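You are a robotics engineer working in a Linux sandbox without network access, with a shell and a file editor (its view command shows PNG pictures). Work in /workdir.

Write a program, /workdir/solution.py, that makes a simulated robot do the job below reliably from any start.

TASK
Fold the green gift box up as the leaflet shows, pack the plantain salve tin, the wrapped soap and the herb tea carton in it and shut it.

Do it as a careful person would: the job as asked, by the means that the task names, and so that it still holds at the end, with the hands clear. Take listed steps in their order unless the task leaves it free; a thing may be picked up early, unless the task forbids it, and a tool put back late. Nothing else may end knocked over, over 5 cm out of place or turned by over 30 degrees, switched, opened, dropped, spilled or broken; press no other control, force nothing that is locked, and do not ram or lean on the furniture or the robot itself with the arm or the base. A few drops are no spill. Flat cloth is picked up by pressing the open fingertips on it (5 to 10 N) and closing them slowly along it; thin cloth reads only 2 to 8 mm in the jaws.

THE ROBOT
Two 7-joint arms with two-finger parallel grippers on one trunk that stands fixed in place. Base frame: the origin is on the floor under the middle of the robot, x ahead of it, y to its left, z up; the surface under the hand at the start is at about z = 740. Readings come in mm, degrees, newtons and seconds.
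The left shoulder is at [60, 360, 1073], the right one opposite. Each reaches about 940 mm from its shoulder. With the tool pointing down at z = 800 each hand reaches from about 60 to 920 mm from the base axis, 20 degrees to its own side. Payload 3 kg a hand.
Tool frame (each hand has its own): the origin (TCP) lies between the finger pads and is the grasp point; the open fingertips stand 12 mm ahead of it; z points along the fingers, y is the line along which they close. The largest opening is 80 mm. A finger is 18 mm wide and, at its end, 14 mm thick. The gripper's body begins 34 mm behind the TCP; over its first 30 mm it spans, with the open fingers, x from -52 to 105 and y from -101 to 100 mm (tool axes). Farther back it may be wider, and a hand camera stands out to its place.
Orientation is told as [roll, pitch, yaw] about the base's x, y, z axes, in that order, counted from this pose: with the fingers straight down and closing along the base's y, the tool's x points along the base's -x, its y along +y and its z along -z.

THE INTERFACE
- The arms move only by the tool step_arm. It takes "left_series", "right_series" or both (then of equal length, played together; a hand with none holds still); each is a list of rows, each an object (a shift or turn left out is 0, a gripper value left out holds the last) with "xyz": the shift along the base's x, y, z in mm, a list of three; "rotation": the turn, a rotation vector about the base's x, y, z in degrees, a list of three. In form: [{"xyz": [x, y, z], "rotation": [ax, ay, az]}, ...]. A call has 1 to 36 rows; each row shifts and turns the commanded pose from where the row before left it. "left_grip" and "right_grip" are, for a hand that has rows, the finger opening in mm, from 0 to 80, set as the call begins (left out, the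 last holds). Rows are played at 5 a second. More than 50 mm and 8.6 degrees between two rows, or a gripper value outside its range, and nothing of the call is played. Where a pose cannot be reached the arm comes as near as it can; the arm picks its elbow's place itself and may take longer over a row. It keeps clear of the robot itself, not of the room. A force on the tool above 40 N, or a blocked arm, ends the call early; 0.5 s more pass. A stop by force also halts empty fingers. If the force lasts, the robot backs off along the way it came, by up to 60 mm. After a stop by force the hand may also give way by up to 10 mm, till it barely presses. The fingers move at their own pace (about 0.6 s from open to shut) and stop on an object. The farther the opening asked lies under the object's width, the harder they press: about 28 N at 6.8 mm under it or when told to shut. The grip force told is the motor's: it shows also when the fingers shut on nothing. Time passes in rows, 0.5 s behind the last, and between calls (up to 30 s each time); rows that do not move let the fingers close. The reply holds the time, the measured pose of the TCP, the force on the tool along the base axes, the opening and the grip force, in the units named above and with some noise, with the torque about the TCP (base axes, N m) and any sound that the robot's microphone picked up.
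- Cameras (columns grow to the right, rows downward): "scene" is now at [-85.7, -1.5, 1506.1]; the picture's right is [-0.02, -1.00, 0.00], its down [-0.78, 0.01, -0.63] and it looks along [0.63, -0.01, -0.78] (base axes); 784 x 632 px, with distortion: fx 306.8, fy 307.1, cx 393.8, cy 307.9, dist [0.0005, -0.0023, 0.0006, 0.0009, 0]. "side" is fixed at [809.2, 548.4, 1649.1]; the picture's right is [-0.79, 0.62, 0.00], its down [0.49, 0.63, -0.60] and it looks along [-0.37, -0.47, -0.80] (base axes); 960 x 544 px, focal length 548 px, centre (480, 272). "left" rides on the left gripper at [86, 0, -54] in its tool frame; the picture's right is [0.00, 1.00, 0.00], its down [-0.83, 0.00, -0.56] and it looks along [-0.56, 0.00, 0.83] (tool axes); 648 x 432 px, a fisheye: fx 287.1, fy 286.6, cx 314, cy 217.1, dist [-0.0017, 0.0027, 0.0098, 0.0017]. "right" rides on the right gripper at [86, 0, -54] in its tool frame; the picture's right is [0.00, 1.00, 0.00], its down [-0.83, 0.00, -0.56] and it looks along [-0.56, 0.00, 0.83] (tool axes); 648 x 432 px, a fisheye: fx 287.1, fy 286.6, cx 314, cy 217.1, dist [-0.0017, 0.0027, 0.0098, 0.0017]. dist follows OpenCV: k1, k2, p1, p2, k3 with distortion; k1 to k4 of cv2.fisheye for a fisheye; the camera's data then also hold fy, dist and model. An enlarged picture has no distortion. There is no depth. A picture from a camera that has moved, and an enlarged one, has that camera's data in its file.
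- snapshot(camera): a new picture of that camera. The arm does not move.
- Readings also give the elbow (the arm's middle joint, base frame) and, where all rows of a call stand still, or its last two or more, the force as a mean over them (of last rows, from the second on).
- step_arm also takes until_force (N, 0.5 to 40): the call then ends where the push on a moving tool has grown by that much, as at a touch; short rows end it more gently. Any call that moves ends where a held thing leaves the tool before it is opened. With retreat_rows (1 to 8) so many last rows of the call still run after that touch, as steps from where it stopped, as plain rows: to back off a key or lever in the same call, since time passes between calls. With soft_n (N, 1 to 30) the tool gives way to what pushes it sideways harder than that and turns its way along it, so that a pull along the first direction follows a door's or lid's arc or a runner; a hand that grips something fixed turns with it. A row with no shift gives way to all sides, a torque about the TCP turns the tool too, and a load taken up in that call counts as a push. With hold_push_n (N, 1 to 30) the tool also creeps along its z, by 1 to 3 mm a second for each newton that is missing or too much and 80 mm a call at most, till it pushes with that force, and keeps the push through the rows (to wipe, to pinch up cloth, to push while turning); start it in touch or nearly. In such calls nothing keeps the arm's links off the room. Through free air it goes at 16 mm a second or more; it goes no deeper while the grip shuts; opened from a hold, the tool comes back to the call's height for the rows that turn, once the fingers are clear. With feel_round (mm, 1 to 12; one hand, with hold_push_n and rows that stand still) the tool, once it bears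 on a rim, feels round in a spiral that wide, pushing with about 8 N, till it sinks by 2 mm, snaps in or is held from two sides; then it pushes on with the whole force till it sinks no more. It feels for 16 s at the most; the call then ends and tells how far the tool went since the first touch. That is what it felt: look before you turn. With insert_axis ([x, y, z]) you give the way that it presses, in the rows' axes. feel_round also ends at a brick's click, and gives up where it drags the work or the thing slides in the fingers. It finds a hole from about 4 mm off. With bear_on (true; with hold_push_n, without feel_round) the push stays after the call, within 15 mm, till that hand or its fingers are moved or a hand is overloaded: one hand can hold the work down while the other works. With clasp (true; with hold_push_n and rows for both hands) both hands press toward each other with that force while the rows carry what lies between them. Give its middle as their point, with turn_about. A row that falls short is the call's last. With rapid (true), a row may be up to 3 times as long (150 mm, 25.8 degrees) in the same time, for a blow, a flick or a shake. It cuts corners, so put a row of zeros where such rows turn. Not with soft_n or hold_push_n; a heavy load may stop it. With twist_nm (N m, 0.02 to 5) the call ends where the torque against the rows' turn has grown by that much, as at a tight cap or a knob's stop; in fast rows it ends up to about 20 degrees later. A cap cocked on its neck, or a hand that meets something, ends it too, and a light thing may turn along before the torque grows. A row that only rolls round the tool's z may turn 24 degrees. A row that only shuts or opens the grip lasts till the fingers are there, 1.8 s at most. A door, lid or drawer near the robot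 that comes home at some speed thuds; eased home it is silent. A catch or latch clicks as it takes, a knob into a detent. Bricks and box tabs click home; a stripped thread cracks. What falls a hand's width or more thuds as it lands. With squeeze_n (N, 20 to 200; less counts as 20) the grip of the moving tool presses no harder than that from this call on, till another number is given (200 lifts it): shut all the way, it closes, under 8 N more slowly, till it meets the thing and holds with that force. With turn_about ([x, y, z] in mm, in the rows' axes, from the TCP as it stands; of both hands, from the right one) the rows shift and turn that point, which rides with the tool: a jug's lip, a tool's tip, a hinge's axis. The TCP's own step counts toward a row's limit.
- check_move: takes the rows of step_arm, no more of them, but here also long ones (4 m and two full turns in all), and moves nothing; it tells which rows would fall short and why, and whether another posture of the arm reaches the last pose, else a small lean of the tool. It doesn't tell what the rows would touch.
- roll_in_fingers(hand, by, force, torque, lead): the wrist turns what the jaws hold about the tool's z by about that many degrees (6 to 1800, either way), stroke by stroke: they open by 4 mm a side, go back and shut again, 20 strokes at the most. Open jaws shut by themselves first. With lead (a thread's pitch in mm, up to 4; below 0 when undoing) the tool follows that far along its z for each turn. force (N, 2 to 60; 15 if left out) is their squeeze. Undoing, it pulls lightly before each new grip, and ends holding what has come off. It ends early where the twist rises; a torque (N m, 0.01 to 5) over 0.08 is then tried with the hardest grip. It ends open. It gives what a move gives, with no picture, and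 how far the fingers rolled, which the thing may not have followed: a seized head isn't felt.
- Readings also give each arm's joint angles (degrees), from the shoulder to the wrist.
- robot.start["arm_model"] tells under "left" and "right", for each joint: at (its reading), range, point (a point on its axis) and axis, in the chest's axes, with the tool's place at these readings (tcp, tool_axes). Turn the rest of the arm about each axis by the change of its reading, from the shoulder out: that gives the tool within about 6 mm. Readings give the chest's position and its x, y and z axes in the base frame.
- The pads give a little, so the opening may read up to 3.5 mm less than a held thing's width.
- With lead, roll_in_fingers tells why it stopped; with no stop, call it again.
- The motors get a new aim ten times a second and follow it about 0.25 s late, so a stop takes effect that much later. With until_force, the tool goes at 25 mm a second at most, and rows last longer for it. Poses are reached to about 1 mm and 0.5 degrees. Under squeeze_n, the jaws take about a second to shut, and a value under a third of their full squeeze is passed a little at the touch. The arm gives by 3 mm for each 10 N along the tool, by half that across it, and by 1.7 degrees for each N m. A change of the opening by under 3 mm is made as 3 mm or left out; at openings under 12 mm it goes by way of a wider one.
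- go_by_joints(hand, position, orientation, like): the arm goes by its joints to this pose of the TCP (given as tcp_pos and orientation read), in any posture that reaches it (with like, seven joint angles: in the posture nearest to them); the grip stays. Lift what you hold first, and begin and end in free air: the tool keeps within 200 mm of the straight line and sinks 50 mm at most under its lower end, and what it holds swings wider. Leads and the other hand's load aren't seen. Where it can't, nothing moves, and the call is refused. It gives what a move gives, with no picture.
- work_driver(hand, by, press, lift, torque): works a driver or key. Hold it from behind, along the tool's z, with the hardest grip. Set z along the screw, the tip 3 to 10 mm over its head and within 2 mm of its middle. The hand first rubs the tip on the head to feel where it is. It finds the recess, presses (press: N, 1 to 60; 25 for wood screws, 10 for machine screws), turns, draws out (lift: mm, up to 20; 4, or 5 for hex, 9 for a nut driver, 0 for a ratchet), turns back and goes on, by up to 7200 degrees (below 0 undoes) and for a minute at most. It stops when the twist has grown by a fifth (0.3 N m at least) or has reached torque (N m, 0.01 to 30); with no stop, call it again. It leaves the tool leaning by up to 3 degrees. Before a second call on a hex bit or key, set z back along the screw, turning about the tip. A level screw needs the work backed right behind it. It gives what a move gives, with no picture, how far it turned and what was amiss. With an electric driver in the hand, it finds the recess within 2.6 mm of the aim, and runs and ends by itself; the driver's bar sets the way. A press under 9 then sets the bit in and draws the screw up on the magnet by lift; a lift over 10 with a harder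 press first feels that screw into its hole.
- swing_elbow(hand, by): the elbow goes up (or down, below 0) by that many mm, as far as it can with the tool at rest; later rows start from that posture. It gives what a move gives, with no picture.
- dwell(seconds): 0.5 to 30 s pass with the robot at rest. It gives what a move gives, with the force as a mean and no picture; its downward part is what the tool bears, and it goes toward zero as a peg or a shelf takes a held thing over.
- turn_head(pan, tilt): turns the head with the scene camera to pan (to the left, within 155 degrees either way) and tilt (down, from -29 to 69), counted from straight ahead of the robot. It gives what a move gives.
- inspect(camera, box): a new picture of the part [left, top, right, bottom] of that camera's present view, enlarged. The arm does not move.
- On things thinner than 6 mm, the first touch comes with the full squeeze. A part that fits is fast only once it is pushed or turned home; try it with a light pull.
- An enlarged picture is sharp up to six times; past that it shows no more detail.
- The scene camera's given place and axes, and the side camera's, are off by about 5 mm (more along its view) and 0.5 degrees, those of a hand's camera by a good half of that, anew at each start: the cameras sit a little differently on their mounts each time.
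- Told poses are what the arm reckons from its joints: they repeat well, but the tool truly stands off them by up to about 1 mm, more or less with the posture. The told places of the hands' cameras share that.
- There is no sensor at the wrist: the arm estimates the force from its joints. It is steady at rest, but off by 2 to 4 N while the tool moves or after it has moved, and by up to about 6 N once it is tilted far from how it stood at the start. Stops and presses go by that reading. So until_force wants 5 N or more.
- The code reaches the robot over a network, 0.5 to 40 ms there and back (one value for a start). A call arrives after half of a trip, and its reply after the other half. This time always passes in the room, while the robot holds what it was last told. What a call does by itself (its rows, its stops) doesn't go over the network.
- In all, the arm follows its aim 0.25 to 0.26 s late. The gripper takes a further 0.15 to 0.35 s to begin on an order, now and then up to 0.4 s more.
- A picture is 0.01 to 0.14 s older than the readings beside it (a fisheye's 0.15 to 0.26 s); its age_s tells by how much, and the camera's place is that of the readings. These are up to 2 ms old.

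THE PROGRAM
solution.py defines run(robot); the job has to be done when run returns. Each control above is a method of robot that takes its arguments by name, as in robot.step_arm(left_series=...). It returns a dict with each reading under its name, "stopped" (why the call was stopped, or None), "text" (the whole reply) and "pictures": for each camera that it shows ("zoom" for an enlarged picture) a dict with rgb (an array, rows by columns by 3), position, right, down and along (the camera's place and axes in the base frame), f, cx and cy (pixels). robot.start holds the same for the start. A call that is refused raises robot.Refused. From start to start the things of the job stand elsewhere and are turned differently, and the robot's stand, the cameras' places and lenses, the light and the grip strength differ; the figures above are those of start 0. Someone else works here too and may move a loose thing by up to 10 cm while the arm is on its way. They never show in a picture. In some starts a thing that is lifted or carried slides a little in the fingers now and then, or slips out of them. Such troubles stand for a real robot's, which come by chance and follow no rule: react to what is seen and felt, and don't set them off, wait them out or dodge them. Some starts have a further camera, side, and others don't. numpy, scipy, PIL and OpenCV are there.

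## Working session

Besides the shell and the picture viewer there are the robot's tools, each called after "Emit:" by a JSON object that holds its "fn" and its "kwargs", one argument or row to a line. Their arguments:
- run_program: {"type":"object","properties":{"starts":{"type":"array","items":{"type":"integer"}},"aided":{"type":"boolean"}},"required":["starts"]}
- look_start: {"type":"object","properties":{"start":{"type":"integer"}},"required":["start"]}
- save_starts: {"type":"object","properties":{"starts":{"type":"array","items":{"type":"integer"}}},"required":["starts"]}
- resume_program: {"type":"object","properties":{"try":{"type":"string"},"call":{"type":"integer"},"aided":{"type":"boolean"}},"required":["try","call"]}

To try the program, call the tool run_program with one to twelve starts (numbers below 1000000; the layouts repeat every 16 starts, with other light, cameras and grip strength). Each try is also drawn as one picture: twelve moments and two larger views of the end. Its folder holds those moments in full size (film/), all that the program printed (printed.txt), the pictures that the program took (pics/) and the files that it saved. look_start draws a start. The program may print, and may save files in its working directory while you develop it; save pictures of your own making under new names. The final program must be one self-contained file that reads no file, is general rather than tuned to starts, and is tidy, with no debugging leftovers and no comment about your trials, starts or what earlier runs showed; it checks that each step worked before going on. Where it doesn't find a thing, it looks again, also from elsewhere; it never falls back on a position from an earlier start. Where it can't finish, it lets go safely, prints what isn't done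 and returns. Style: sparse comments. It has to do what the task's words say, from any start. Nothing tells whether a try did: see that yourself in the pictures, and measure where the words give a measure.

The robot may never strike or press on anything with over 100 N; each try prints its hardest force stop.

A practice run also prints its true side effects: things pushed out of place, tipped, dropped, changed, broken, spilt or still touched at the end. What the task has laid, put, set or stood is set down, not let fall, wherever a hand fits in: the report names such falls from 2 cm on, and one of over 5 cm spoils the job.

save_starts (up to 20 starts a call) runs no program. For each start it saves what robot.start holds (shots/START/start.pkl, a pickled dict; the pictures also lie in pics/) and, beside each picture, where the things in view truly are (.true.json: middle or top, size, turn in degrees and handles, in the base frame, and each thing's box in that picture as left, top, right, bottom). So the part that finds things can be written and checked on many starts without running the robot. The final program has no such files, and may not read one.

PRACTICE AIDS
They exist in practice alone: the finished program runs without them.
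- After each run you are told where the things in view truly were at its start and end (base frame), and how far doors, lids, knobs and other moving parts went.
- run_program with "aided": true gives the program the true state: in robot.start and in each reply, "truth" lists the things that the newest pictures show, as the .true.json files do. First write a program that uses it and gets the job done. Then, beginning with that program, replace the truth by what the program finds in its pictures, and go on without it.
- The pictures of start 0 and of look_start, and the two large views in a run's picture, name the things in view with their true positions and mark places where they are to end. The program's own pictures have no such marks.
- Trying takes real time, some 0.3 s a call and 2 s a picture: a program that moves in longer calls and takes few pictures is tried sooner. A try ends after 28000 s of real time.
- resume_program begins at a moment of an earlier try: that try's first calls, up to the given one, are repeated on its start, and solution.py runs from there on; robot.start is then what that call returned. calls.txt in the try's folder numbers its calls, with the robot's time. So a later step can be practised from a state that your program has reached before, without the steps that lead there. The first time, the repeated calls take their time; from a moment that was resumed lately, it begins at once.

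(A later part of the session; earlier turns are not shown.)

```bash
cd /workdir && cat src/e_fold.py
```

```text
class Folding(Bench):
    """The strokes that fold the box."""

    def slide_blank(self):
        """Two pairs of fingertips turn the blank, or draw it on until its front wall juts out over the table's edge."""
        turn = wrap(self.edge.yaw - self.box.yaw)
        half = np.clip(0.65 * turn, -35, 35)  # the fingertips slip
        start, goal = self.edge.local(self.box.world(MIDDLE)), vec(self.middle, JUT, 0) + MIDDLE

        def through(*stops):
            return {s: [(self.edge.world(centre + rot('z', a) @ (105 * s, 0, z)),
                         self.edge.axes @ rot('z', a) @ camera_out(s, -4)) for centre, a, z in stops] for s in HAND}
        self.arms.go(through((start, -half, 70), (start, -half, 12)), grip=dict.fromkeys(HAND, 0))
        self.arms.go(through((start, -half, 0)), 4)
        self.arms.go(through((goal, -half, 0), *((goal, a, 0) for a in sweep(-half, half))), 10)
        self.note('slid', 1)
        self.arms.go(through((goal, half, 10), (goal, half, 60)))

    def fold_front(self):
        axes, first = stance(180, 0, 52), max(-25, self.box.folds['front'] - 30)

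        def under(a):
            return self.at(self.box.but({'front': a}).on('front', 28, -99.4) + axes @ (-7.5, 0, 1.5), axes)
        ready, height = self.at((28, -115, 170), axes), under(first)[0][2] - TABLE_Z
        self.arms.swing(1, ready, LEANING_IN)
        self.arms.go({-1: [self.at((-180, 40, 160), stance(-180, 0, -25))], 1: [self.at((28, -124, 30), axes)]},
                     grip={-1: 80, 1: 0})
        self.press(-1, 15, 3, stance(-180, 0, -25), 80, 26)
        self.arms.go({1: [self.at((28, -124, height + 8), axes), under(first)]}, 20)
        self.arms.go({1: [under(a) for a in sweep(first, 142)]}, 6)
        self.arms.wait(8)
        self.note('front held', 1, (0, -50, 20))
        self.arms.go({1: [under(a) for a in sweep(142, 70, 10)]}, 10)
        self.arms.go({1: [self.offset(1, 0, -30, 10)]})
        self.arms.lift_off(-1, 100)
        self.arms.go({-1: [self.offset(-1, -200, 0, 60)]})
        self.rest(-1)
        self.arms.go({1: [ready]})
        self.arms.swing(1, (vec(480, -400, 980), DOWN), UPRIGHT)
        self.note('front', 1, (0, -50, 20))

    def way_in(self, s):
        """Low and along the front, clear of the lid."""
        return self.at((125 * s, -118, 74), camera_out(s, -10))

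    @property
    def sag(self):
        """How far a hand on the front wall leans out with it; upright, it would push a loose back wall over."""
        return np.clip(89 - self.box.folds['front'], 0, 4.5)

    def grip_front(self, s, x=50, lean=0):
        axes = rot('x', self.sag) @ camera_out(s, lean)
        spot = self.box.on('front', s * x, -52.4 - 32, CARD / 2)
        over = vec(spot[0], spot[1] - 29, 66)
        way = [self.at(over + p, axes) for p in ((0, -35, 4), 0, (0, 0, -25))]
        self.arms.go({s: [self.way_in(s), *way]}, 30, grip={s: 80})
        self.arms.go({s: [self.at(spot + (0, -10, 0), axes), self.at(spot, axes)]})
        self.arms.set_grip(s, 0, 6)
        if not 1.5 < self.arms.opening(s) < 5:
            raise Trouble('the front wall is not in the fingers')
        return axes

    def straighten(self):
        """Draws the box by its front wall back to the middle of the workplace if it has strayed."""
        x, y, _ = self.edge.local(self.box.world((0, 0, 0)))
        depth = max(82, 445 - self.edge.x)
        if abs(x - self.middle) < 20 and -20 < y - depth < 13 and abs(wrap(self.box.yaw - self.edge.yaw)) < 6:
            return
        s = 1 if self.box.folds['outer', -1] > 20 else -1
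        self.stand_by(s, camera_out(s))
        axes, held = self.grip_front(s, 10), self.here(s)
        self.box = Box(*self.edge.world((self.middle, depth, 0))[:2], self.edge.yaw, self.box.folds)
        self.arms.go({s: [self.at(held, axes)]}, 5, carrying=True)
        self.free_front(s)
        self.rest()
        self.look()

    def hold_front(self, s, x, lean=0):
        axes = self.grip_front(s, x, lean)
        self.arms.go({s: [self.at((s * x, -52.4 - 32 * sin(self.sag), 28.3), axes)]}, 3)

    def free_front(self, s):
        self.arms.set_grip(s, 80)
        up = 66 - self.here(s)[2]
        way = [self.offset(s, 0, y, z) for y, z in ((-29, 8), (-29, up), (-64, up + 4))]
        self.arms.go({s: [*way, self.way_in(s)]})
        self.stand_by(s, camera_out(s))

    def get_under_lid(self, axes):
        """The left hand lifts the blank by its front wall and lays the lid on the right fingers."""
        self.arms.go({1: [self.at((200, 150, 90), axes)]}, grip={1: 0})
        self.grip_front(-1, 30)
        held, hinge = self.here(-1), vec(0, -52.4, 0)

        def tipped(a, z):
            return self.at(hinge + rot('x', a) @ (held - hinge) + (0, 4, z), rot('x', a) @ camera_out(-1))
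        self.arms.go({-1: [tipped(18, 6), tipped(36, 10), tipped(36, 120)]}, 20, carrying=True)
        self.arms.go({1: [self.at((160, 150, 62), axes), self.at((91, 145, 62), axes)]}, 25, carrying=True)
        self.arms.go({-1: [tipped(36, 30), tipped(18, 10), tipped(0, 1)]}, 20, carrying=True)
        self.arms.set_grip(-1, 50)
        self.arms.go({-1: [self.offset(-1, 0, 0, 70)]})

    def fold_back(self):
        axes, first = rot('z', 14) @ from_side(1, 84), max(33, self.box.folds['back'] - 15)

        def behind(a, out=0):
            state = self.box.but({'back': a, 'lid': 6})
            return self.at(touching(state.on('lid', 90 + out, 165 - a / 17), state.normal('lid'), axes), axes)

        def on_wall(a):
            state, upright = self.box.but({'back': a}), stance(-180, 0, -10)
            return self.at(touching(state.on('back', -30, 91), state.normal('back'), upright), upright)
        self.stand_by(-1, camera_out(-1))
        if self.box.folds['back'] < 40:
            self.get_under_lid(axes)
            self.press(-1, -30, -3, stance(front=4), 80)
            self.arms.go({1: [behind(a) for a in sweep(42, 82)]}, 12)
            self.arms.wait(4)
            self.arms.go({1: [behind(a) for a in sweep(82, first, 10)]}, 25)
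            self.arms.lift_off(-1, 90)
            self.rest(-1)
            self.look({'back': 42})
        else:
            self.arms.go({1: [behind(first, 120), behind(first)]}, grip={1: 0})
        self.press(-1, -188, 0, camera_out(-1, 8), 68, 26)
        self.arms.go({1: [behind(a) for a in sweep(first, 148)]}, 12)
        self.arms.wait(4)
        self.arms.lift_off(-1, 100)
        self.arms.go({-1: [self.at((-40, 45, 115), stance(-180, 0, -10)), on_wall(128)]}, grip={-1: 50})
        self.arms.go({-1: [on_wall(a) for a in sweep(128, 156)]}, 4)
        self.arms.wait(8)
        self.note('back held', -1, (30, -20, 30), 110)
        self.arms.go({-1: [on_wall(a) for a in sweep(156, 128, 10)] + [self.at((-60, 60, 120), stance(-180, 0, -10)),
                                                                       self.at((-270, 60, 150), stance(-160))]})
        self.arms.go({1: [behind(a) for a in sweep(148, 72, 10)] + [behind(72, 80)]}, 20)

    def fold_ears(self, s):
        axes, low = from_side(s, 47), 11

        def round_crease(t, a, aside, r=38):
            lean = np.interp(a, (30, 65), (62, 47)) if t > 0 else 47
            x, y = 94.5 + r * cos(a) + 1.5 * sin(a), 55.5 - r * sin(a) + aside
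            return self.at((s * x, t * y, low + lean - 47), from_side(s, lean))
        a0, a1 = (min(40, self.box.folds[ear, s] - 16) for ear in ('back ear', 'front ear'))
        holder, way_in = stance(front=4), [(-150 * s, -50, 105), (-34 * s, -38, 72), (-34 * s, -32, 26)]
        self.stand_by(s, axes, holder)
        self.press(-s, -34 * s, -4, holder, 50, 20, way_in)
        self.arms.go({s: [self.at((200 * s, 60, 70), from_side(s, 62))]}, grip={s: 40})
        self.arms.go({s: [round_crease(1, a0, -20, 64), round_crease(1, a0, -20, 42)]}, 20)
        self.arms.go({s: [round_crease(1, a, -20, np.interp(a, (-40, 0), (42, 38))) for a in sweep(a0, 78, 10)]}, 7)
        self.note('back ear', s, (80 * s, 0, 50), 100)
        self.arms.go({s: [self.at((160 * s, 0, low + 3), axes)]}, 20)
        self.arms.go({s: [self.at((160 * s, -60, low + 3), axes), round_crease(-1, a1, 14.5, 64),
                          round_crease(-1, a1, 14.5)]}, 20, grip={s: 0})
        self.arms.go({s: [round_crease(-1, a, 14.5) for a in sweep(a1, 76, 10)]}, 7)
        self.arms.go({s: [self.at((155 * s, -30, low + 3), axes)]}, 20)
        self.arms.go({s: [self.at((150 * s, 0, low + 3), axes)] * 3}, grip={s: 52})
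        self.arms.go({s: [self.at((95 * s, 0, low + 3), axes), self.at((76 * s, 0, low), axes)]}, 6)
        self.arms.wait(8)
        self.note('ears in', s, (80 * s, 0, 30), 80)
        self.arms.go({s: [self.at((160 * s, 0, low + 3), axes), self.at((190 * s, 0, 90), axes)]}, 25)
        self.arms.lift_off(-s, 12)
        self.arms.go({-s: [self.at(p, holder) for p in way_in[::-1]]})
        self.stand_by(-s, holder)

    def raise_side(self, s):
        axes, inner = rot('z', -12 * s) @ from_side(s, 72), ('inner', s)

        def under(a):
            state = self.box.but({('outer', s): a, ('top', s): 6, inner: 4})
            return touching(state.on(inner, 190 * s, -36), state.normal(inner), axes)
        height = under(25)[2]
        self.stand_by(-s, camera_out(-s))
        self.arms.go({s: [self.at((260 * s, -36, 110), axes), self.at((250 * s, -36, height), axes)]}, grip={s: 0})
        self.grip_front(-s, 45)
        held, hinge = self.here(-s), vec(0, -52.4, 0)

        def tipped(a, z):
            return self.at(hinge + rot('x', a) @ vec(held[0], 0, held[2]) + (0, -1, z), rot('x', a) @ camera_out(-s))
        self.arms.go({-s: [tipped(12, 2), tipped(12, height + 45)]}, 20, carrying=True)
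        self.arms.go({s: [self.at((194 * s, -36, height), axes)]}, 20, carrying=True)
        self.arms.go({-s: [tipped(12, height + 10)]}, 15, carrying=True)
        self.arms.go({-s: [tipped(12, -2)], s: [self.at(under(25), axes)]}, 10, carrying=True)
        self.note('down', s, (90 * s, 0, 50), 100)
        self.arms.go({s: [self.at(under(a), axes) for a in sweep(25, 91)]}, 10)
        self.arms.go({-s: [tipped(self.sag, -1)]})
        self.arms.wait(6)
        self.note('up', s, (90 * s, 0, 50), 100)
        self.arms.go({s: [self.at(under(a), axes) for a in sweep(91, 32, 10)]}, 20)
        self.arms.go({s: [self.offset(s, 70 * s, 0, 0)]})
        self.free_front(-s)

    def roll_side(self, s):
        gap, line, inner = 50, -9, ('inner', s)

        def pushing(up, over):
            top = min(90, over * 0.75)
            state = self.box.but({('outer', s): up, ('top', s): top, inner: over - top})
            x, _, z = state.on(inner, (190 if over else 211) * s, 0)
            z -= 0 if over else np.interp(up, (45, 88), (11, 14))
            return self.at((x + s * (gap / 2 + np.interp(over, (70, 100), (14.5, 0))), line, z), stance())
        way = [pushing(a, 0) for a in sweep(self.box.folds['outer', s] - 10, 88)]
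        way += [pushing(91, a) for a in sweep(6, 125, 6)]
        self.stand_by(-s, camera_out(-s), stance())
        self.arms.go({s: [(way[0][0] + (0, 0, 70), way[0][1]), way[0]]}, grip={s: gap})
        self.hold_front(-s, 60, 12)
        self.note('holding', -s, (70 * s, 0, 50), 100)
        self.box = self.box.but({('top', s): 90, inner: 90})
        self.arms.go({s: way}, 7)
        self.note('over', s, (70 * s, 0, 50), 90)
        for width, z in ((38, 34), (32, 24), (26, 17), (21, 17)):
            self.arms.move({s: [self.at(((96.5 - width / 2) * s, line, z), stance())]}, 4)
            self.arms.move({s: [self.arms.aim[s]] * 3}, grip={s: width})
            self.note(f'width {width}', s, (70 * s, 0, 30), 80)
        self.arms.set_grip(-s, 30)
        self.latch(s)
        self.arms.set_grip(s, 80)
        self.arms.go({s: [self.at(p, stance()) for p in ((92 * s, -25, 72), (250 * s, -40, 150))]})
        self.free_front(-s)

    def latch(self, s):
        """A pinch brings the inner wall's tabs over their slots, and the palm presses them home."""
        above, width = self.at((89.5 * s, -9, 20), stance()), 10
        for _ in range(6):
            self.arms.go({s: [above]}, 4)
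            self.arms.set_grip(s, 0, 7)
            thickness = self.arms.opening(s)
            for _ in range(5):  # a tight pinch would take up the push, a slack one lets the tabs spring back
                self.arms.set_grip(s, width, 8)
                self.note(f'loose {width:.1f} {thickness} {self.arms.reply[HAND[s] + "_finger_force"]}', s)
                if not self.arms.grips(s) and self.arms.opening(s) < thickness + 0.8:
                    break
                width += 0.3 if self.arms.grips(s) else -0.3
                self.arms.set_grip(s, 14)
            for _ in range(2):
                self.arms.bear(s, 32)
                self.arms.wait(3)
            self.rod('pressed', s, 'scene')
            self.arms.go({s: [above]}, 3, grip={s: 20})
            if self.arms.clicks >= 2:
                break

    def hold_side(self, s, x=87.5, y=-10, gap=56):
        """Holds the box down by the top of a side wall, with the hand out of the lid's way."""
        self.arms.go({s: [self.at((far * s, y, 76), from_side(s, 80)) for far in (170, 115)]}, grip={s: gap})
        self.arms.go({s: [self.at((x * s, y, z), from_side(s, 80)) for z in (74, 67)]}, 4)
        self.arms.bear(s, 22)

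    def free_side(self, s):
        self.arms.lift_off(s, 8)
        self.arms.go({s: [self.offset(s, 100 * s, 0, 10)]})

    def pushing(self, folds, name, axes, contacts):
        """contacts: corners of a fingertip, each with the spot that it meets as it rolls over the panel."""
        state = self.box.but(folds)
        normal = state.normal(name)
        corner, spot = max(contacts, key=lambda contact: contact[0] @ normal)
        return self.at(state.on(name, *spot) - corner, axes)

    def fold_wing(self, s):
        """A pinch leaves it just past square: short of that it lands on the side wall, and far past it on the goods."""
        axes, wing = from_side(s, 80), ('wing', s)
        contacts = [(vec(-s, -39.5, 0), (124 * s, 163.5)), (vec(-s, -25, 0), (109.5 * s, 163.5))]

        def folded(a):
            lid = self.box.folds['lid'] + np.interp(a, (70, 115), (1, -4))
            return self.pushing({wing: a, 'lid': lid}, wing, axes, contacts)
        start = min(self.box.folds[wing], 90) - 25
        first, astride = folded(start), self.at(self.box.on('lid', 53 * s, 163.5, 6), axes)
        self.stand_by(s, axes, from_side(-s, 80))
        self.hold_side(-s)
        self.arms.go({s: [(first[0] + self.box.axes @ (70 * s, 0, 0), first[1]), first]}, grip={s: 50})
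        self.arms.go({s: [folded(a) for a in sweep(start, 115, 8)] + [astride]}, 8)
        self.note('wing before', s, (60 * s, 30, 110), 100)
        self.arms.set_grip(s, 14.5)
        self.arms.wait(8)
        self.note('wing held', s, (60 * s, 30, 110), 100)
        self.arms.set_grip(s, 50)
        self.arms.go({s: [folded(a) for a in sweep(115, 70, 15)]}, 15)
        self.arms.go({s: [self.offset(s, 80 * s, 0, 0)]})
        self.free_side(-s)

    def start_tuck(self):
        axes, contacts = from_side(1, 80), [(vec(0, -39.5, -7), (52, 251))]

        def folded(a):
            return self.pushing({'tuck': a, 'lid': np.interp(a, (0, 40), (0, 8))}, 'tuck', axes, contacts)
        self.stand_by(1, axes, camera_out(-1))
        self.hold_front(-1, 50, 27)  # its body backs the lid
        first = folded(-35)
        self.arms.go({1: [(first[0] + self.box.axes @ (100, 0, 0), first[1]), first]}, grip={1: 50})
        self.arms.go({1: [folded(a) for a in sweep(-35, 90, 8)]}, 8)
        self.arms.wait(7)
        self.note('tuck 90', 1, (0, 30, 140), 120)
        self.arms.go({1: [folded(a) for a in sweep(90, 25, 12)]}, 15)
        self.arms.go({1: [self.offset(1, 120, 0, 10)]})
        self.free_front(-1)

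    def shut_lid(self):
        """One finger on the tuck flap and one on the lid carry both down until the flap is behind the front wall."""
        gap, lid, tuck = 40, self.box.folds['lid'], 45

        def on_tuck(a):
            contacts = [(vec(0, -gap / 2 - 14.5, 0), (0, 256)), (vec(0, -gap / 2, 0), (0, 241.5))]
            folds = {'lid': lid + np.interp(a, (tuck, tuck + 15), (0, 2)), 'tuck': a}
            return self.pushing(folds, 'tuck', camera_out(1), contacts)

        def astride(a):
            lean = np.interp(a, (15, 60), (0, 20))
            state, half = self.box.but({'lid': a, 'tuck': 112}), rot('x', lean) @ (0, gap / 2, 0)
            normals = [state.normal(name) for name in ('lid', 'tuck')]
            depths = [n @ (state.on(name, 0, 211) - t * half) for n, name, t in zip(normals, ('lid', 'tuck'), (1, -1))]
            return self.at(np.linalg.solve(normals + [vec(1, 0, 0)], depths + [0]), rot('x', lean) @ camera_out(1))

        def on_lid(a, lean, y):
            turn = rot('x', lean)
            return self.pushing({'lid': a}, 'lid', turn @ camera_out(1), [(turn @ (0, gap / 2, 0), (0, y))])
        first = on_tuck(tuck)
        self.stand_by(1, camera_out(1), from_side(-1, 80))
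        self.hold_side(-1, 89, -1.5, 78)
        self.arms.go({1: [self.at((200, -20, 240), camera_out(1)), (first[0] + (0, 0, 40), first[1])]}, grip={1: gap})
        self.arms.go({1: [(first[0] + (0, 0, 8), first[1])]})
        self.arms.go({1: [on_tuck(a) for a in sweep(tuck, 98)]}, 6)
        self.arms.go({1: [astride(a) for a in sweep(lid + 8, 68)]}, 4)
        self.note('lid 68', 1, (0, 0, 90), 130)
        self.arms.go({1: [on_lid(72, 6, 173), on_lid(77, 0, 176), on_lid(88, 0, 180), on_lid(94, 0, 180)]}, 4)
        self.note('pressed', 1, (0, 0, 60), 130)
        self.arms.wait(8)
        self.arms.go({1: [self.offset(1, 0, 0, 70)]}, 15)
        self.free_side(-1)
```

```bash
cd /workdir && cat src/f_pack.py src/y_dev.py final.sh dev.sh
```

```text
CARRYING = stance(front=10)  # leaning, so that the wrist clears the upright lid
ENDS = {'soap': -1, 'carton': 1, 'tin': 0}


class Packing(Bench):
    """Finds, moves and packs the goods."""

    def overviews(self):
        yield self.from_head(self.edge, (-560, min(self.right_end, 600)), (-20, 500))
        for s in HAND:
            for depth in (60, 220):
                lookout = self.edge.world((self.middle + 330 * s, depth, 240)), self.edge.axes @ stance()
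                self.arms.go({s: [lookout] * 3}, grip={s: 80})
                view = self.from_hand(s)
                self.rest(s)
                yield view

    def locate(self, name):
        xs, ys = np.arange(-650, self.right_end, 3.0), np.arange(0, 520, 3.0)
        for view in self.overviews():
            score, spot, yaw = find_good(view, name, self.box, self.edge, xs, ys)
            self.found(view, name, score, spot, yaw)
            if score > 0.33:
                return spot, yaw
        raise Trouble(f'the {name} is not to be seen')

    def close_up(self, s, name, spot):
        near = np.arange(-130, 130, 2.0)
        view = self.from_hand(s)
        colour, *rough = find_good(view, name, self.box, Box(*spot[:2], self.edge.yaw), near, near)
        border, *fine = fit_border(view, name, *rough)
        self.found(view, name, round(colour * 100) + border, *fine)
        if colour > 0.25 and border > 0.63:
            return fine
        if colour > 0.45:
            return rough
        raise Trouble(f'the {name} is not where it was')

    def pick(self, name):
        """Lifts a thing with the hand on its side, and tells which that is."""
        spot, yaw = self.locate(name)
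        s, width = 1 if self.edge.local(spot)[0] > self.middle else -1, GOODS[name][1]

        def over(z):
            turn = self.edge.axes @ rot('z', 0 if name == 'tin' else wrap(yaw - self.edge.yaw - 20 * s, 180) + 20 * s)
            return spot + turn @ (0, 0 if name == 'tin' else -4, z), turn @ CARRYING
        self.arms.go({s: [over(200)]}, grip={s: min(80, width + 28)}, squeeze_n=200)
        for _ in range(4):
            self.arms.go({s: [over(70)] * 3})
            before, (spot, yaw) = spot, self.close_up(s, name, spot)
            if np.linalg.norm(spot - before) < 4:
                break
        self.arms.go({s: [over(60), over(28)]})
        self.arms.go({s: [over(9)]}, 5, until_force=10)
        self.arms.set_grip(s, 0, 7, squeeze_n=20)
        self.check_held(s, name)
        self.arms.go({s: [over(33)]}, 12, carrying=True)
        return s

    def check_held(self, s, name):
        self.note('held ' + name, s)
        if abs(self.arms.opening(s) - GOODS[name][1]) > 7:
            raise Trouble(f'the {name} is not in the fingers')

    def aside(self, spot, margin):
        """Whether a thing at this spot of the table is clear of the blank's way and of the folding hands."""
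        x, y = spot[0] - self.middle, spot[1]
        way = np.linspace(self.edge.local(self.box.world(MIDDLE)), vec(self.middle, JUT, 0) + MIDDLE, 10)
        return (np.linalg.norm((way - spot)[:, :2], axis=1).min() > 275 + margin and abs(x) > 310 + margin
                and 115 + margin < y < (185 if x > 0 else 350) - margin)

    def in_the_way(self):
        spots = {name: self.edge.local(self.locate(name)[0]) for name in GOODS}
        return [name for name in GOODS if not self.aside(spots[name], -12 * (name in self.moved))], spots

    def set_aside(self, name, spots):
        side = np.sign(spots[name][0] - self.middle)
        free = [p for p in grid(self.middle + side * np.arange(325, 560, 10), np.arange(130, 340, 10), 0).reshape(-1, 3)
                if p[0] < self.right_end - 40 and self.aside(p, 12)
                and all(np.linalg.norm(p - spots[other]) > 110 for other in GOODS if other != name)]
        if not free:
            raise Trouble(f'there is no room to set the {name} aside')
        goal = self.edge.world(min(free, key=lambda p: np.linalg.norm(p - spots[name])))
        s, axes = self.pick(name), self.edge.axes @ CARRYING
        self.arms.go({s: [(goal + (0, 0, 33), axes), (goal + (0, 0, 16), axes)]}, 25, carrying=True)
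        self.arms.move({s: [(goal + (0, 0, 9.5), axes)]}, 4, until_force=8)
        self.arms.set_grip(s, GOODS[name][1] + 20, squeeze_n=200)
        self.moved.add(name)
        self.rest(s)

    def pack(self, name):
        """The two blocks go to the ends of the box and are pushed out to make room for the tin between them."""
        side = ENDS[name]
        x, width = 37 * side, GOODS[name][1]
        axes = rot('y', -15 * side) @ CARRYING  # tipped, the palm clears the side wall
        s = self.pick(name)
        way = [(250 * s, max(-5, self.here(s)[1]), 33), (250 * s, -5, 33), (190 * s, -5, 36), (135 * s, -5, 82)]
        self.arms.go({s: [self.at(p, CARRYING) for p in way] + [self.at(p, axes) for p in ((x, -5, 82), (x, -3, 35))]},
                     30, carrying=True)
        self.arms.move({s: [self.at((x, -3, 19 if side else 24), axes)]}, 5, until_force=10)
        self.arms.set_grip(s, width + 7, squeeze_n=200)
        if side:
            self.arms.go({s: [self.at((x, -3, 33), axes)]}, 10)
            self.arms.go({s: [self.at((33 * side, -3, 33), axes)] * 3}, grip={s: 54})
            self.arms.go({s: [self.at((33 * side, -3, 22), axes)]}, 6)
            self.arms.set_grip(s, 32)
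            self.arms.go({s: [self.at((47 * side, -3, 22), axes), self.at((41 * side, -3, 23), axes)]}, 4)
        self.arms.go({s: [self.at((x, -3, 50), axes), self.at((x, -5, 90), CARRYING),
                          self.at((250 * s, -30, 120), CARRYING)]})

    def in_box(self, name):
        """Where in the box a thing lies and how far its corners reach along X and Y from there, if it is in it."""
        view = self.from_head(self.box, (-170, 170), (-70, 70), (0, 60))
        score, spot, yaw = find_good(view, name, self.box, self.box, np.arange(-110, 110, 2.0), np.arange(-80, 80, 2.0))
        self.found(view, name, score, spot, yaw, True)
        length, width, _ = GOODS[name]
        turn = rot('z', 0 if name == 'tin' else yaw - self.box.yaw)
        return (self.box.local(spot), abs(turn) @ (width / 2, length / 2, 0)) if score > 0.35 else None

    def packed(self, name):
        """Whether a thing lies in the box, clear of the lid's flaps and of the others' places."""
        found = self.in_box(name)
        if not found:
            return False
        (x, y, _), (across, along, _) = found
        return abs(x) + across < 80 and y - along > -45 and (name == 'tin' or x * ENDS[name] - across > 26)

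    def nudge(self, s, spot, goal, axes):
        """Draws a thing along under the shut fingertips."""
        beside = vec(250 * s, -30, 120)
        self.arms.go({s: [self.at(p, axes) for p in (beside, spot + (0, 0, 85), spot + (0, 0, 50))]}, grip={s: 0})
        self.arms.move({s: [self.at(spot + (0, 0, 13), axes)]}, 2, until_force=5)
        height = self.box.local(self.arms.pose(s)[0])[2] - 1.5
        self.arms.bear_again()
        self.arms.go({s: [self.at(p + (0, 0, height), axes) for p in (spot, goal)]}, 4)
        self.arms.go({s: [self.at(p, axes) for p in (goal + (0, 0, 85), beside)]})

    def nudge_inside(self, spot, goal):
        """The other hand holds the box if there is room for it."""
        s = 1 if spot[0] > 0 else -1
        room = min(s * spot[0], s * goal[0]) > 25
        if room:
            self.stand_by(-s, from_side(-s, 80))
            self.hold_side(-s)
        self.nudge(s, spot, goal, stance(front=7))
        if room:
            self.free_side(-s)

    def draw_in(self, name):
        """Draws a block up against the tin if it lies in the way of the lid's wing."""
        found, side, half = self.in_box(name), ENDS[name], GOODS[name][1] / 2
        if found and side * found[0][0] + half > 73:
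            self.nudge_inside(found[0], vec((69.5 - half) * side, found[0][1], 0))
            self.rest()
            self.look()

    def stow(self, name):
        """Takes the next step toward a thing's place, from wherever it has got to."""
        found = self.in_box(name)
        if found:
            spot = found[0]
            return self.nudge_inside(spot, spot + np.clip((53 * ENDS[name], 0, 0) - spot, -25, 25))
        spot = self.box.local(self.locate(name)[0])
        s = 1 if spot[0] > 0 else -1
        if abs(spot[0]) < 225:
            return self.nudge(s, spot, vec(320 * s, max(spot[1], 10), 0), from_side(s, 30))
        return self.pack(name)

import builtins
def print(*a):
    with open('log.txt','a') as f: builtins.print(*a,file=f)


np.set_printoptions(precision=1, suppress=True, linewidth=200)
NAMES = {'front wall': 'front', 'back wall': 'back', 'lid': 'lid', 'tuck flap': 'tuck'}
for _s, _h in HAND.items():
    NAMES.update({f'{_h} front ear': ('front ear', _s), f'{_h} back ear': ('back ear', _s), f'{_h} lid wing': ('wing', _s),
                  f'{_h} outer wall': ('outer', _s), f'{_h} wall top': ('top', _s), f'{_h} inner wall': ('inner', _s)})


def short(n):
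    return n if isinstance(n, str) else {'front ear': 'fe', 'back ear': 'be'}.get(n[0], n[0]) + 'LR'[n[1] > 0]


FULL={'soap':'wrapped soap','tin':'plantain salve tin','carton':'herb tea carton'}
import pickle
class Dev(Job):
    def __init__(self, robot):
        Job.__init__(self, robot)
        self.cams = {}; self.last = {}; self.cam = 'scene'; self.n = 0; self.peeking = False
        import traceback
        class Spy:
            def __getattr__(_, k): return getattr(robot, k)
            def step_arm(_, **k):
                r = robot.step_arm(**k)
                extra = [l[:90] for l in r['text'].split('\n') if l and not l.startswith(('left_', 'right_', 'left joints', 'right joints', 'time_s', 'chest', 'head', 'stops so'))]
                if extra: print(f"[{r['time_s']:.1f}] !", [f'{f.name}:{f.lineno}' for f in traceback.extract_stack() if f.name not in ('step_arm', 'move', 'go', 'traced', 'play')][-2:], *extra)
                return r
        self.arms.robot = Spy()

    def zoom(self, camera, box):
        r = self.robot.inspect(camera=camera, box=[int(v) for v in box])
        v = View(r['pictures']['zoom'], self.errors[camera]); v.truth = {x['name']: x for x in r.get('truth') or []}; v.n = self.n; v.camera = camera; self.n += 1
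        return v

    def found(self, view, name, score, spot, yaw, say=False):
        t = view.truth.get(FULL[name])
        if say or view.camera != 'scene' or score < .55 or t and np.linalg.norm(spot[:2] - t['centre'][:2]) > 5:
            print(f'  #{view.n} {view.camera} {name} {score:.2f} {spot[:2]}', *((spot[:2] - t['centre'][:2], round(wrap(yaw + 90 - t['yaw'], 180)) * (name != 'tin'), t['tilt']) if t else ()))

    def seen(self, view, box, loose, guesses):
        true = {NAMES[n[15:]]: x['now'] for n, x in view.truth.items() if 'now' in x}
        g = view.truth.get('green gift box'); t = self.arms.reply['time_s']
        print(f'[{t:.1f}] #{view.n} Box({box.x:.1f},{box.y:.1f},{box.yaw:.1f}) sh{Edges(box, view, 2.5).share:.2f}', vec(box.x - g['centre'][0], box.y - g['centre'][1], wrap(box.yaw - g['yaw'])) if g else '',
              *(f'{short(n)}={box.folds[n]:.0f}' + (f'/{true[n]:.0f}' if n in true else '') for n in PANELS if n in loose or abs(true.get(n, box.folds[n]) - box.folds[n]) > 4))
        if g:
            B = Box(*g['centre'][:2], g['yaw'])
            inside = [f"{n}{B.local(x['centre']).round().astype(int)}{wrap(x['yaw'] - 90 - B.yaw, 180) * (n != 'tin'):.0f}/{x['tilt']}" for n in FULL if (x := view.truth.get(FULL[n])) and np.linalg.norm(B.local(x['centre'])) < 150]
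            if inside and len(loose) < 2: print('   # in', *inside)
        pickle.dump(dict(prior=(self.box.x, self.box.y, self.box.yaw, self.box.folds), box=(box.x, box.y, box.yaw, box.folds), loose=loose, guesses=guesses, errors=self.errors, truth=view.truth, n=view.n,
                         edge=self.edge and (self.edge.x, self.edge.y, self.edge.yaw), right_end=self.right_end, middle=self.middle, t=t), open(f'look{view.n:03}.pkl', 'wb'))

    def trace(self):
        import traceback
        move = self.arms.move
        def traced(*a, **k):
            r = move(*a, **k)
            f = [f for f in traceback.extract_stack() if f.name not in ('traced', 'move', 'go', 'set_grip', 'bear', 'lift_off')][-1]
            self.peeking = True
            self.note(f'{f.name}:{f.lineno} ' + ' '.join(f'{HAND[s][0]}{self.box.local(self.arms.pose(s)[0]).round().astype(int)}F{(self.arms.force(s) @ self.box.axes).round().astype(int)}'.replace('  ', ' ').replace('  ', ' ') for s in HAND), None, (0, 0, 50), 240)
            self.peeking = False
            return r
        self.arms.move = traced

    def restore(self):
        d = STATES[min(STATES, key=lambda t: abs(t - self.robot.start['time_s']))]
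        self.errors = {k: vec(v) for k, v in d['errors'].items()}; self.box = Box(*d['box']); self.edge = Box(*d['edge']); self.right_end = d['right_end']; self.middle = d['middle']; self.loose = list(d['loose']); self.turn_head(0)

    def peek(self, P, size, cam):
        if cam not in self.cams or cam in ('left', 'right'):
            self.cams[cam] = self.robot.snapshot(camera=cam)['pictures'][cam]
        p = self.cams[cam]
        d = vec(P) - p['position']; z = d @ p['along']
        u, v = p['cx'] + p['f'] * (d @ p['right']) / z, p['cy'] + p['f'] * (d @ p['down']) / z
        H, W = p['rgb'].shape[:2]; h = size * p['f'] / z * .75; w = h * W / H
        r = self.robot.inspect(camera=cam, box=[int(max(0, u - w)), int(max(0, v - h)), int(min(W, u + w)), int(min(H, v + h))])
        self.n += 1
        return r.get('truth') or []

    def note(self, what, s=None, at=None, size=130, cam=None):
        t = f"[{self.arms.reply['time_s']:.0f}] {what}:"
        if s:
            t += f" {HAND[s][0]} p{self.box.local(self.arms.pose(s)[0])} e{(self.arms.pose(s)[0] - self.arms.aim[s][0]) @ self.box.axes} F{self.arms.force(s) @ self.box.axes} g{self.arms.opening(s)}"
            if what == 'fail': t += f" q{vec(self.arms.reply[HAND[s] + '_joint angles']).round().astype(int)}"
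        if at is not None and self.peeking:
            self.truth = self.peek(self.box.world(at), size, cam or self.cam)
            self.angles = {NAMES[x['name'][15:]]: x['now'] for x in self.truth if 'now' in x}
            t += ' ' + ' '.join(f'{short(n)}={a:.0f}' for n, a in self.angles.items() if abs(a - self.last.get(n, 0)) > 1.2); self.last.update({n: a for n, a in self.angles.items() if abs(a - self.last.get(n, 0)) > 1.2})
            for x in self.truth:
                if x['name'] == 'green gift box':
                    t += f" box{self.box.local(x['centre'])} yaw{wrap(x['yaw'] - self.box.yaw):.1f} tilt{x['tilt']}"
                    B = Box(*x['centre'][:2], x['yaw'])
                    t += ''.join(f" {n}{B.local(g['centre']).round().astype(int)}{wrap(g['yaw'] - 90 - B.yaw, 180) * (n != 'tin'):.0f}/{g['tilt']}" for n in FULL for g in self.truth if g['name'] == FULL[n] and np.linalg.norm(B.local(g['centre'])) < 150)
        print(t)

    def rod(self, what, s, cam=None):
        self.note(what, s, (80 * s, 0, 30), 60, cam or HAND[s])
        if not self.peeking: return
        f = {n: self.angles.get((n, s), np.nan) for n in ('outer', 'top', 'inner')}
        print('      ', *f.values(), 'rod', self.box.but({(n, s): a for n, a in f.items()}).on(('inner', s), 212.8 * s, 0, 1.5)[::2].round(2), 'ff', self.arms.reply[HAND[s] + '_finger_force'])


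def tray(*a):
    return Box(*a).but({n: 90 for n in PANELS if n not in ('floor', 'lid', 'tuck') and n[0] != 'wing'})


def run(robot):
    j = Dev(robot)
    try:
        main(j, j.arms)
    except (Trouble, robot.Refused) as e:
        import traceback
        for p in (print, builtins.print): p(e, [f'{f.name}:{f.lineno}' for f in traceback.extract_tb(e.__traceback__)][2:])
        for s in HAND: j.note('fail', s)
#!/bin/bash
cd /workdir; cat src/[a-x]_*.py src/z_run.py | grep -v -E '^\s*self\.(note|rod|seen|found)\(' > solution.py; python3 -m py_compile solution.py
#!/bin/bash
cd /workdir; cat src/[a-x]_*.py src/y_dev.py state.py ${1:-exp.py} > solution.py; python3 -m py_compile solution.py
```

```bash
cd /workdir && ls runs/086_start51/pics | grep png | tail -32 | tr '\n' ' '; echo; wc runs/086_start51/calls.txt; grep -n -i -E 'stop|limit' runs/086_start51/calls.txt | cut -c1-220 | head -20; tail -130 runs/086_start51/calls.txt | cut -c1-110 | head -60
```

```text
447_zoom.png 448_zoom.png 449_zoom.png 452_zoom.png 470_zoom.png 471_zoom.png 472_zoom.png 473_zoom.png 474_zoom.png 475_zoom.png 478_zoom.png 495_zoom.png 496_zoom.png 497_zoom.png 498_zoom.png 499_zoom.png 500_zoom.png 503_zoom.png 506_zoom.png 518_zoom.png 519_zoom.png 520_zoom.png 521_zoom.png 539_zoom.png 543_zoom.png 562_zoom.png 566_zoom.png 570_zoom.png 594_zoom.png 615_zoom.png 636_zoom.png 658_zoom.png 
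  609  2436 12861 runs/086_start51/calls.txt
480 839.3 s step_arm
481 842.2 s step_arm
482 844.1 s step_arm
483 845.2 s step_arm
484 850.1 s step_arm
485 850.9 s go_by_joints
486 852.4 s go_by_joints
487 852.4 s inspect
488 853.5 s step_arm
489 854.2 s go_by_joints
490 854.9 s go_by_joints
491 854.9 s inspect
492 859.5 s step_arm
493 861.0 s step_arm
494 863.4 s step_arm
495 864.5 s step_arm
496 865.2 s step_arm
497 868.3 s step_arm
498 872.2 s step_arm
499 873.2 s dwell
500 874.4 s step_arm
501 875.1 s step_arm
502 876.2 s step_arm
503 879.1 s step_arm
504 881.0 s step_arm
505 882.1 s step_arm
506 887.6 s step_arm
507 888.3 s go_by_joints
508 889.1 s go_by_joints
509 889.2 s inspect
510 890.2 s step_arm
511 891.0 s go_by_joints
512 891.7 s go_by_joints
513 891.7 s inspect
514 892.9 s step_arm
515 893.6 s go_by_joints
516 894.3 s go_by_joints
517 894.3 s inspect
518 895.5 s step_arm
519 896.2 s go_by_joints
520 896.9 s go_by_joints
521 897.9 s step_arm
522 898.6 s go_by_joints
523 899.3 s go_by_joints
524 903.6 s step_arm
525 905.2 s step_arm
526 907.5 s step_arm
527 908.6 s step_arm
528 910.5 s step_arm
529 915.5 s step_arm
530 917.4 s step_arm
531 925.9 s dwell
532 928.0 s step_arm
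533 929.8 s step_arm
534 931.5 s step_arm
535 933.4 s step_arm
536 934.5 s step_arm
537 939.3 s step_arm
538 940.0 s go_by_joints
539 941.7 s go_by_joints
```

View /workdir/runs/086_start51/film.png

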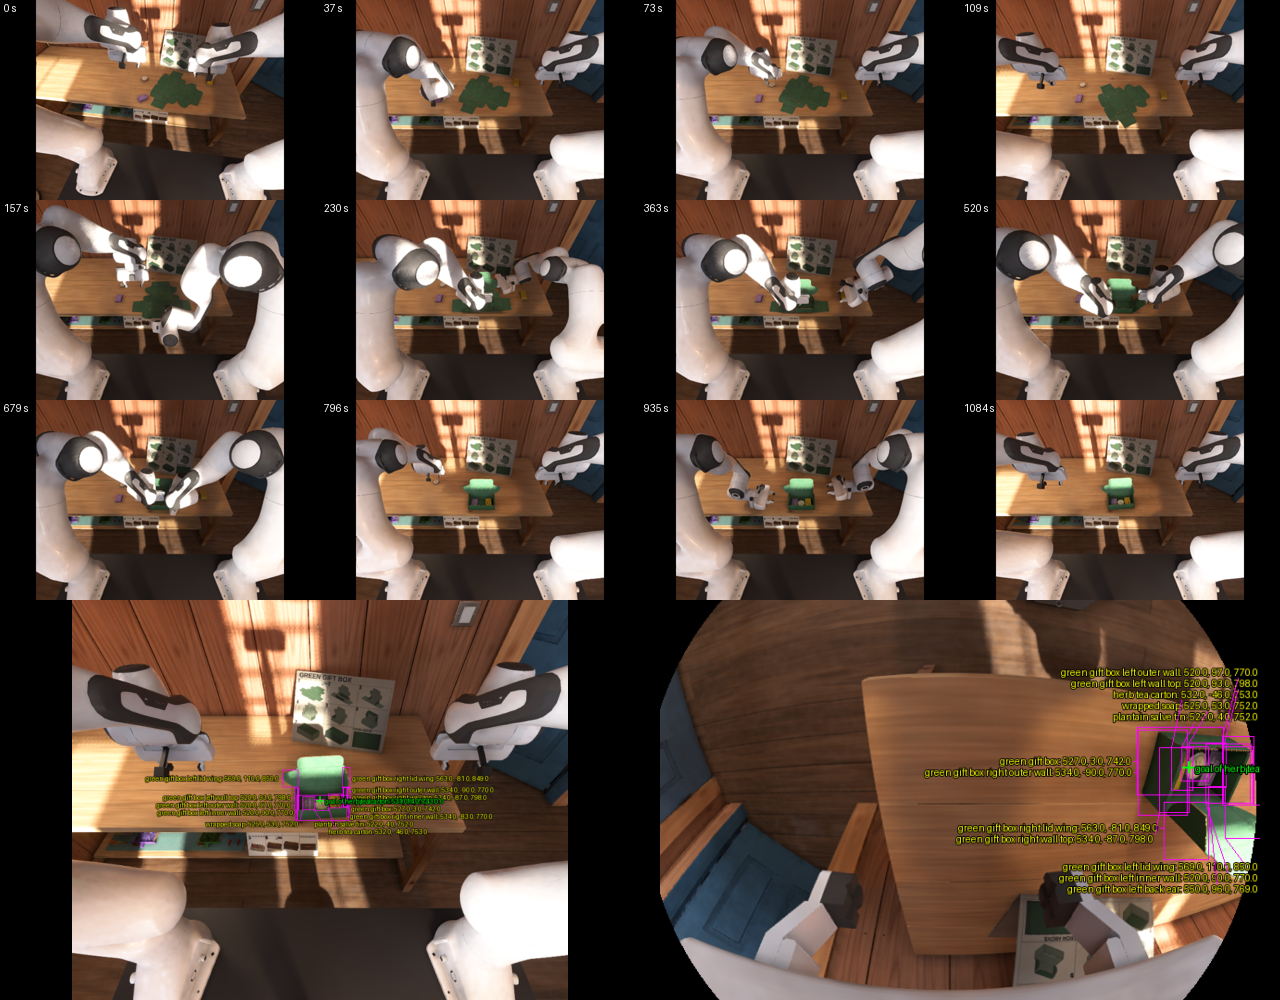

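```bash
cd /workdir && cat vlib.py mont.py sts.py full.py exp.py ed.py | head -150
```

```text
import cv2,numpy as np,json,pickle
def truth(i):
    T={}
    for cam in ('left','right','scene','side'):
        try: d=json.load(open(f'/workdir/shots/{i}/pics/000_{cam}.true.json'))
        except: continue
        T.update({x['name']:x for x in (d if isinstance(d,list) else d.get('things',d))})
    return T
def pinhole(p):
    p=dict(p)
    if 'dist' in p:
        K=np.array([[p['f'],0,p['cx']],[0,p['fy'],p['cy']],[0,0,1]]); N=K.copy(); N[1,1]=p['f']
        p['rgb']=cv2.fisheye.undistortImage(p['rgb'],K,np.array(p['dist']),Knew=N) if p['model']=='fisheye' else cv2.undistort(p['rgb'],K,np.array(p['dist']),None,N)
    return p
def pics(i): return {k:pinhole(p) for k,p in pickle.load(open(f'/workdir/shots/{i}/start.pkl','rb'))['pictures'].items()}
def load(f):
    p=json.load(open(f[:-4]+'.json')); p={k:np.array(v) if isinstance(v,list) else v for k,v in p.items()}; p['rgb']=cv2.imread(f)[:,:,::-1].copy(); return p
for _f in ('a_model','b_arms','c_sight'): exec(compile(open(f'/workdir/src/{_f}.py').read(),f'/workdir/src/{_f}.py','exec'))
np.set_printoptions(precision=1,suppress=True,linewidth=200)
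FULL={'soap':'wrapped soap','tin':'plantain salve tin','carton':'herb tea carton'}
import sys
from PIL import Image
out=sys.argv[1]; cols=int(sys.argv[2]); w=int(sys.argv[3]); fs=sys.argv[4:]
ims=[Image.open(f).convert('RGB') for f in fs]
ims=[i.resize((w,int(i.height*w/i.width)),Image.LANCZOS) for i in ims]
h=max(i.height for i in ims)
rows=(len(ims)+cols-1)//cols
M=Image.new('RGB',(cols*w,rows*h))
for k,i in enumerate(ims): M.paste(i,((k%cols)*w,(k//cols)*h))
M.save(out)
"""sts.py RUN_startN:t ... -> resume calls (last call at or before t) and state.py with the last look before each"""
import sys,glob,pickle,numpy as np
np.set_printoptions(legacy='1.25')
out={}
for a in sys.argv[1:]:
    r,t=a.split(':'); t=float(t)
    d=max((d for d in (pickle.load(open(f,'rb')) for f in sorted(glob.glob(f'/workdir/runs/{r}/look*.pkl'))) if d['t']<=t),key=lambda d:d['n'])
    S={k:d[k] for k in('box','edge','right_end','middle','loose')}; S['errors']={k:list(v) for k,v in d['errors'].items()}
    l=[l.split() for l in open(f'/workdir/runs/{r}/calls.txt') if l[0].isdigit() and float(l.split()[1])<=t][-1]
    out[float(l[1])]=S; print(r,l)
open('/workdir/state.py','w').write(f'\nSTATES={out!r}\n')

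def main(j,A):
    j.peeking=True
    j.fold(); j.fill(); j.shut()

def main(j,A):
    j.restore(); j.trace()
    j.fold_back()
def sub(p,*pairs):
    p='/workdir/src/'+p; t=open(p).read()
    for a,b in zip(pairs[::2],pairs[1::2]):
        if isinstance(a,tuple): i=t.index(a[0]); k=t.index(a[1],i) if a[1] else len(t); t=t[:i]+b+t[k:]; continue
        assert t.count(a)==1,(p,a,t.count(a)); t=t.replace(a,b)
    open(p,'w').write(t)
```

```bash
cd /workdir && P=runs/086_start51/pics && python3 mont.py v/m.png 3 520 $P/570_zoom.png $P/594_zoom.png $P/615_zoom.png $P/636_zoom.png $P/658_zoom.png $P/562_zoom.png; tail -72 runs/086_start51/calls.txt | awk '{printf "%s:%s:%s  ", $1,$2,substr($4,1,2)}'
```

```text
538:940.0:go  539:941.7:go  540:941.7:in  541:943.0:st  542:943.8:go  543:944.5:go  544:949.0:st  545:950.5:st  546:952.8:st  547:953.9:st  548:955.9:st  549:963.6:st  550:965.5:st  551:974.1:dw  552:975.6:st  553:977.3:st  554:979.0:st  555:980.9:st  556:982.0:st  557:986.8:st  558:987.5:go  559:989.2:go  560:989.2:in  561:990.5:st  562:991.2:go  563:992.0:go  564:996.3:st  565:997.8:st  566:1000.1:st  567:1001.1:st  568:1001.8:st  569:1003.5:st  570:1006.4:st  571:1008.4:st  572:1016.9:dw  573:1018.8:st  574:1020.5:st  575:1021.5:st  576:1023.4:st  577:1024.5:st  578:1029.4:st  579:1030.2:go  580:1031.0:go  581:1031.0:in  582:1032.3:st  583:1033.1:go  584:1033.8:go  585:1038.3:st  586:1039.8:st  587:1042.2:st  588:1043.1:st  589:1043.8:st  590:1045.5:st  591:1048.5:st  592:1050.4:st  593:1058.9:dw  594:1060.6:st  595:1062.4:st  596:1063.4:st  597:1065.4:st  598:1066.5:st  599:1071.4:st  600:1072.2:go  601:1073.0:go  602:1073.1:in  603:1075.4:st  604:1077.5:st  605:1079.5:st  606:1081.6:st  607:1082.7:st  608:1083.4:go  609:1084.2:go  
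```

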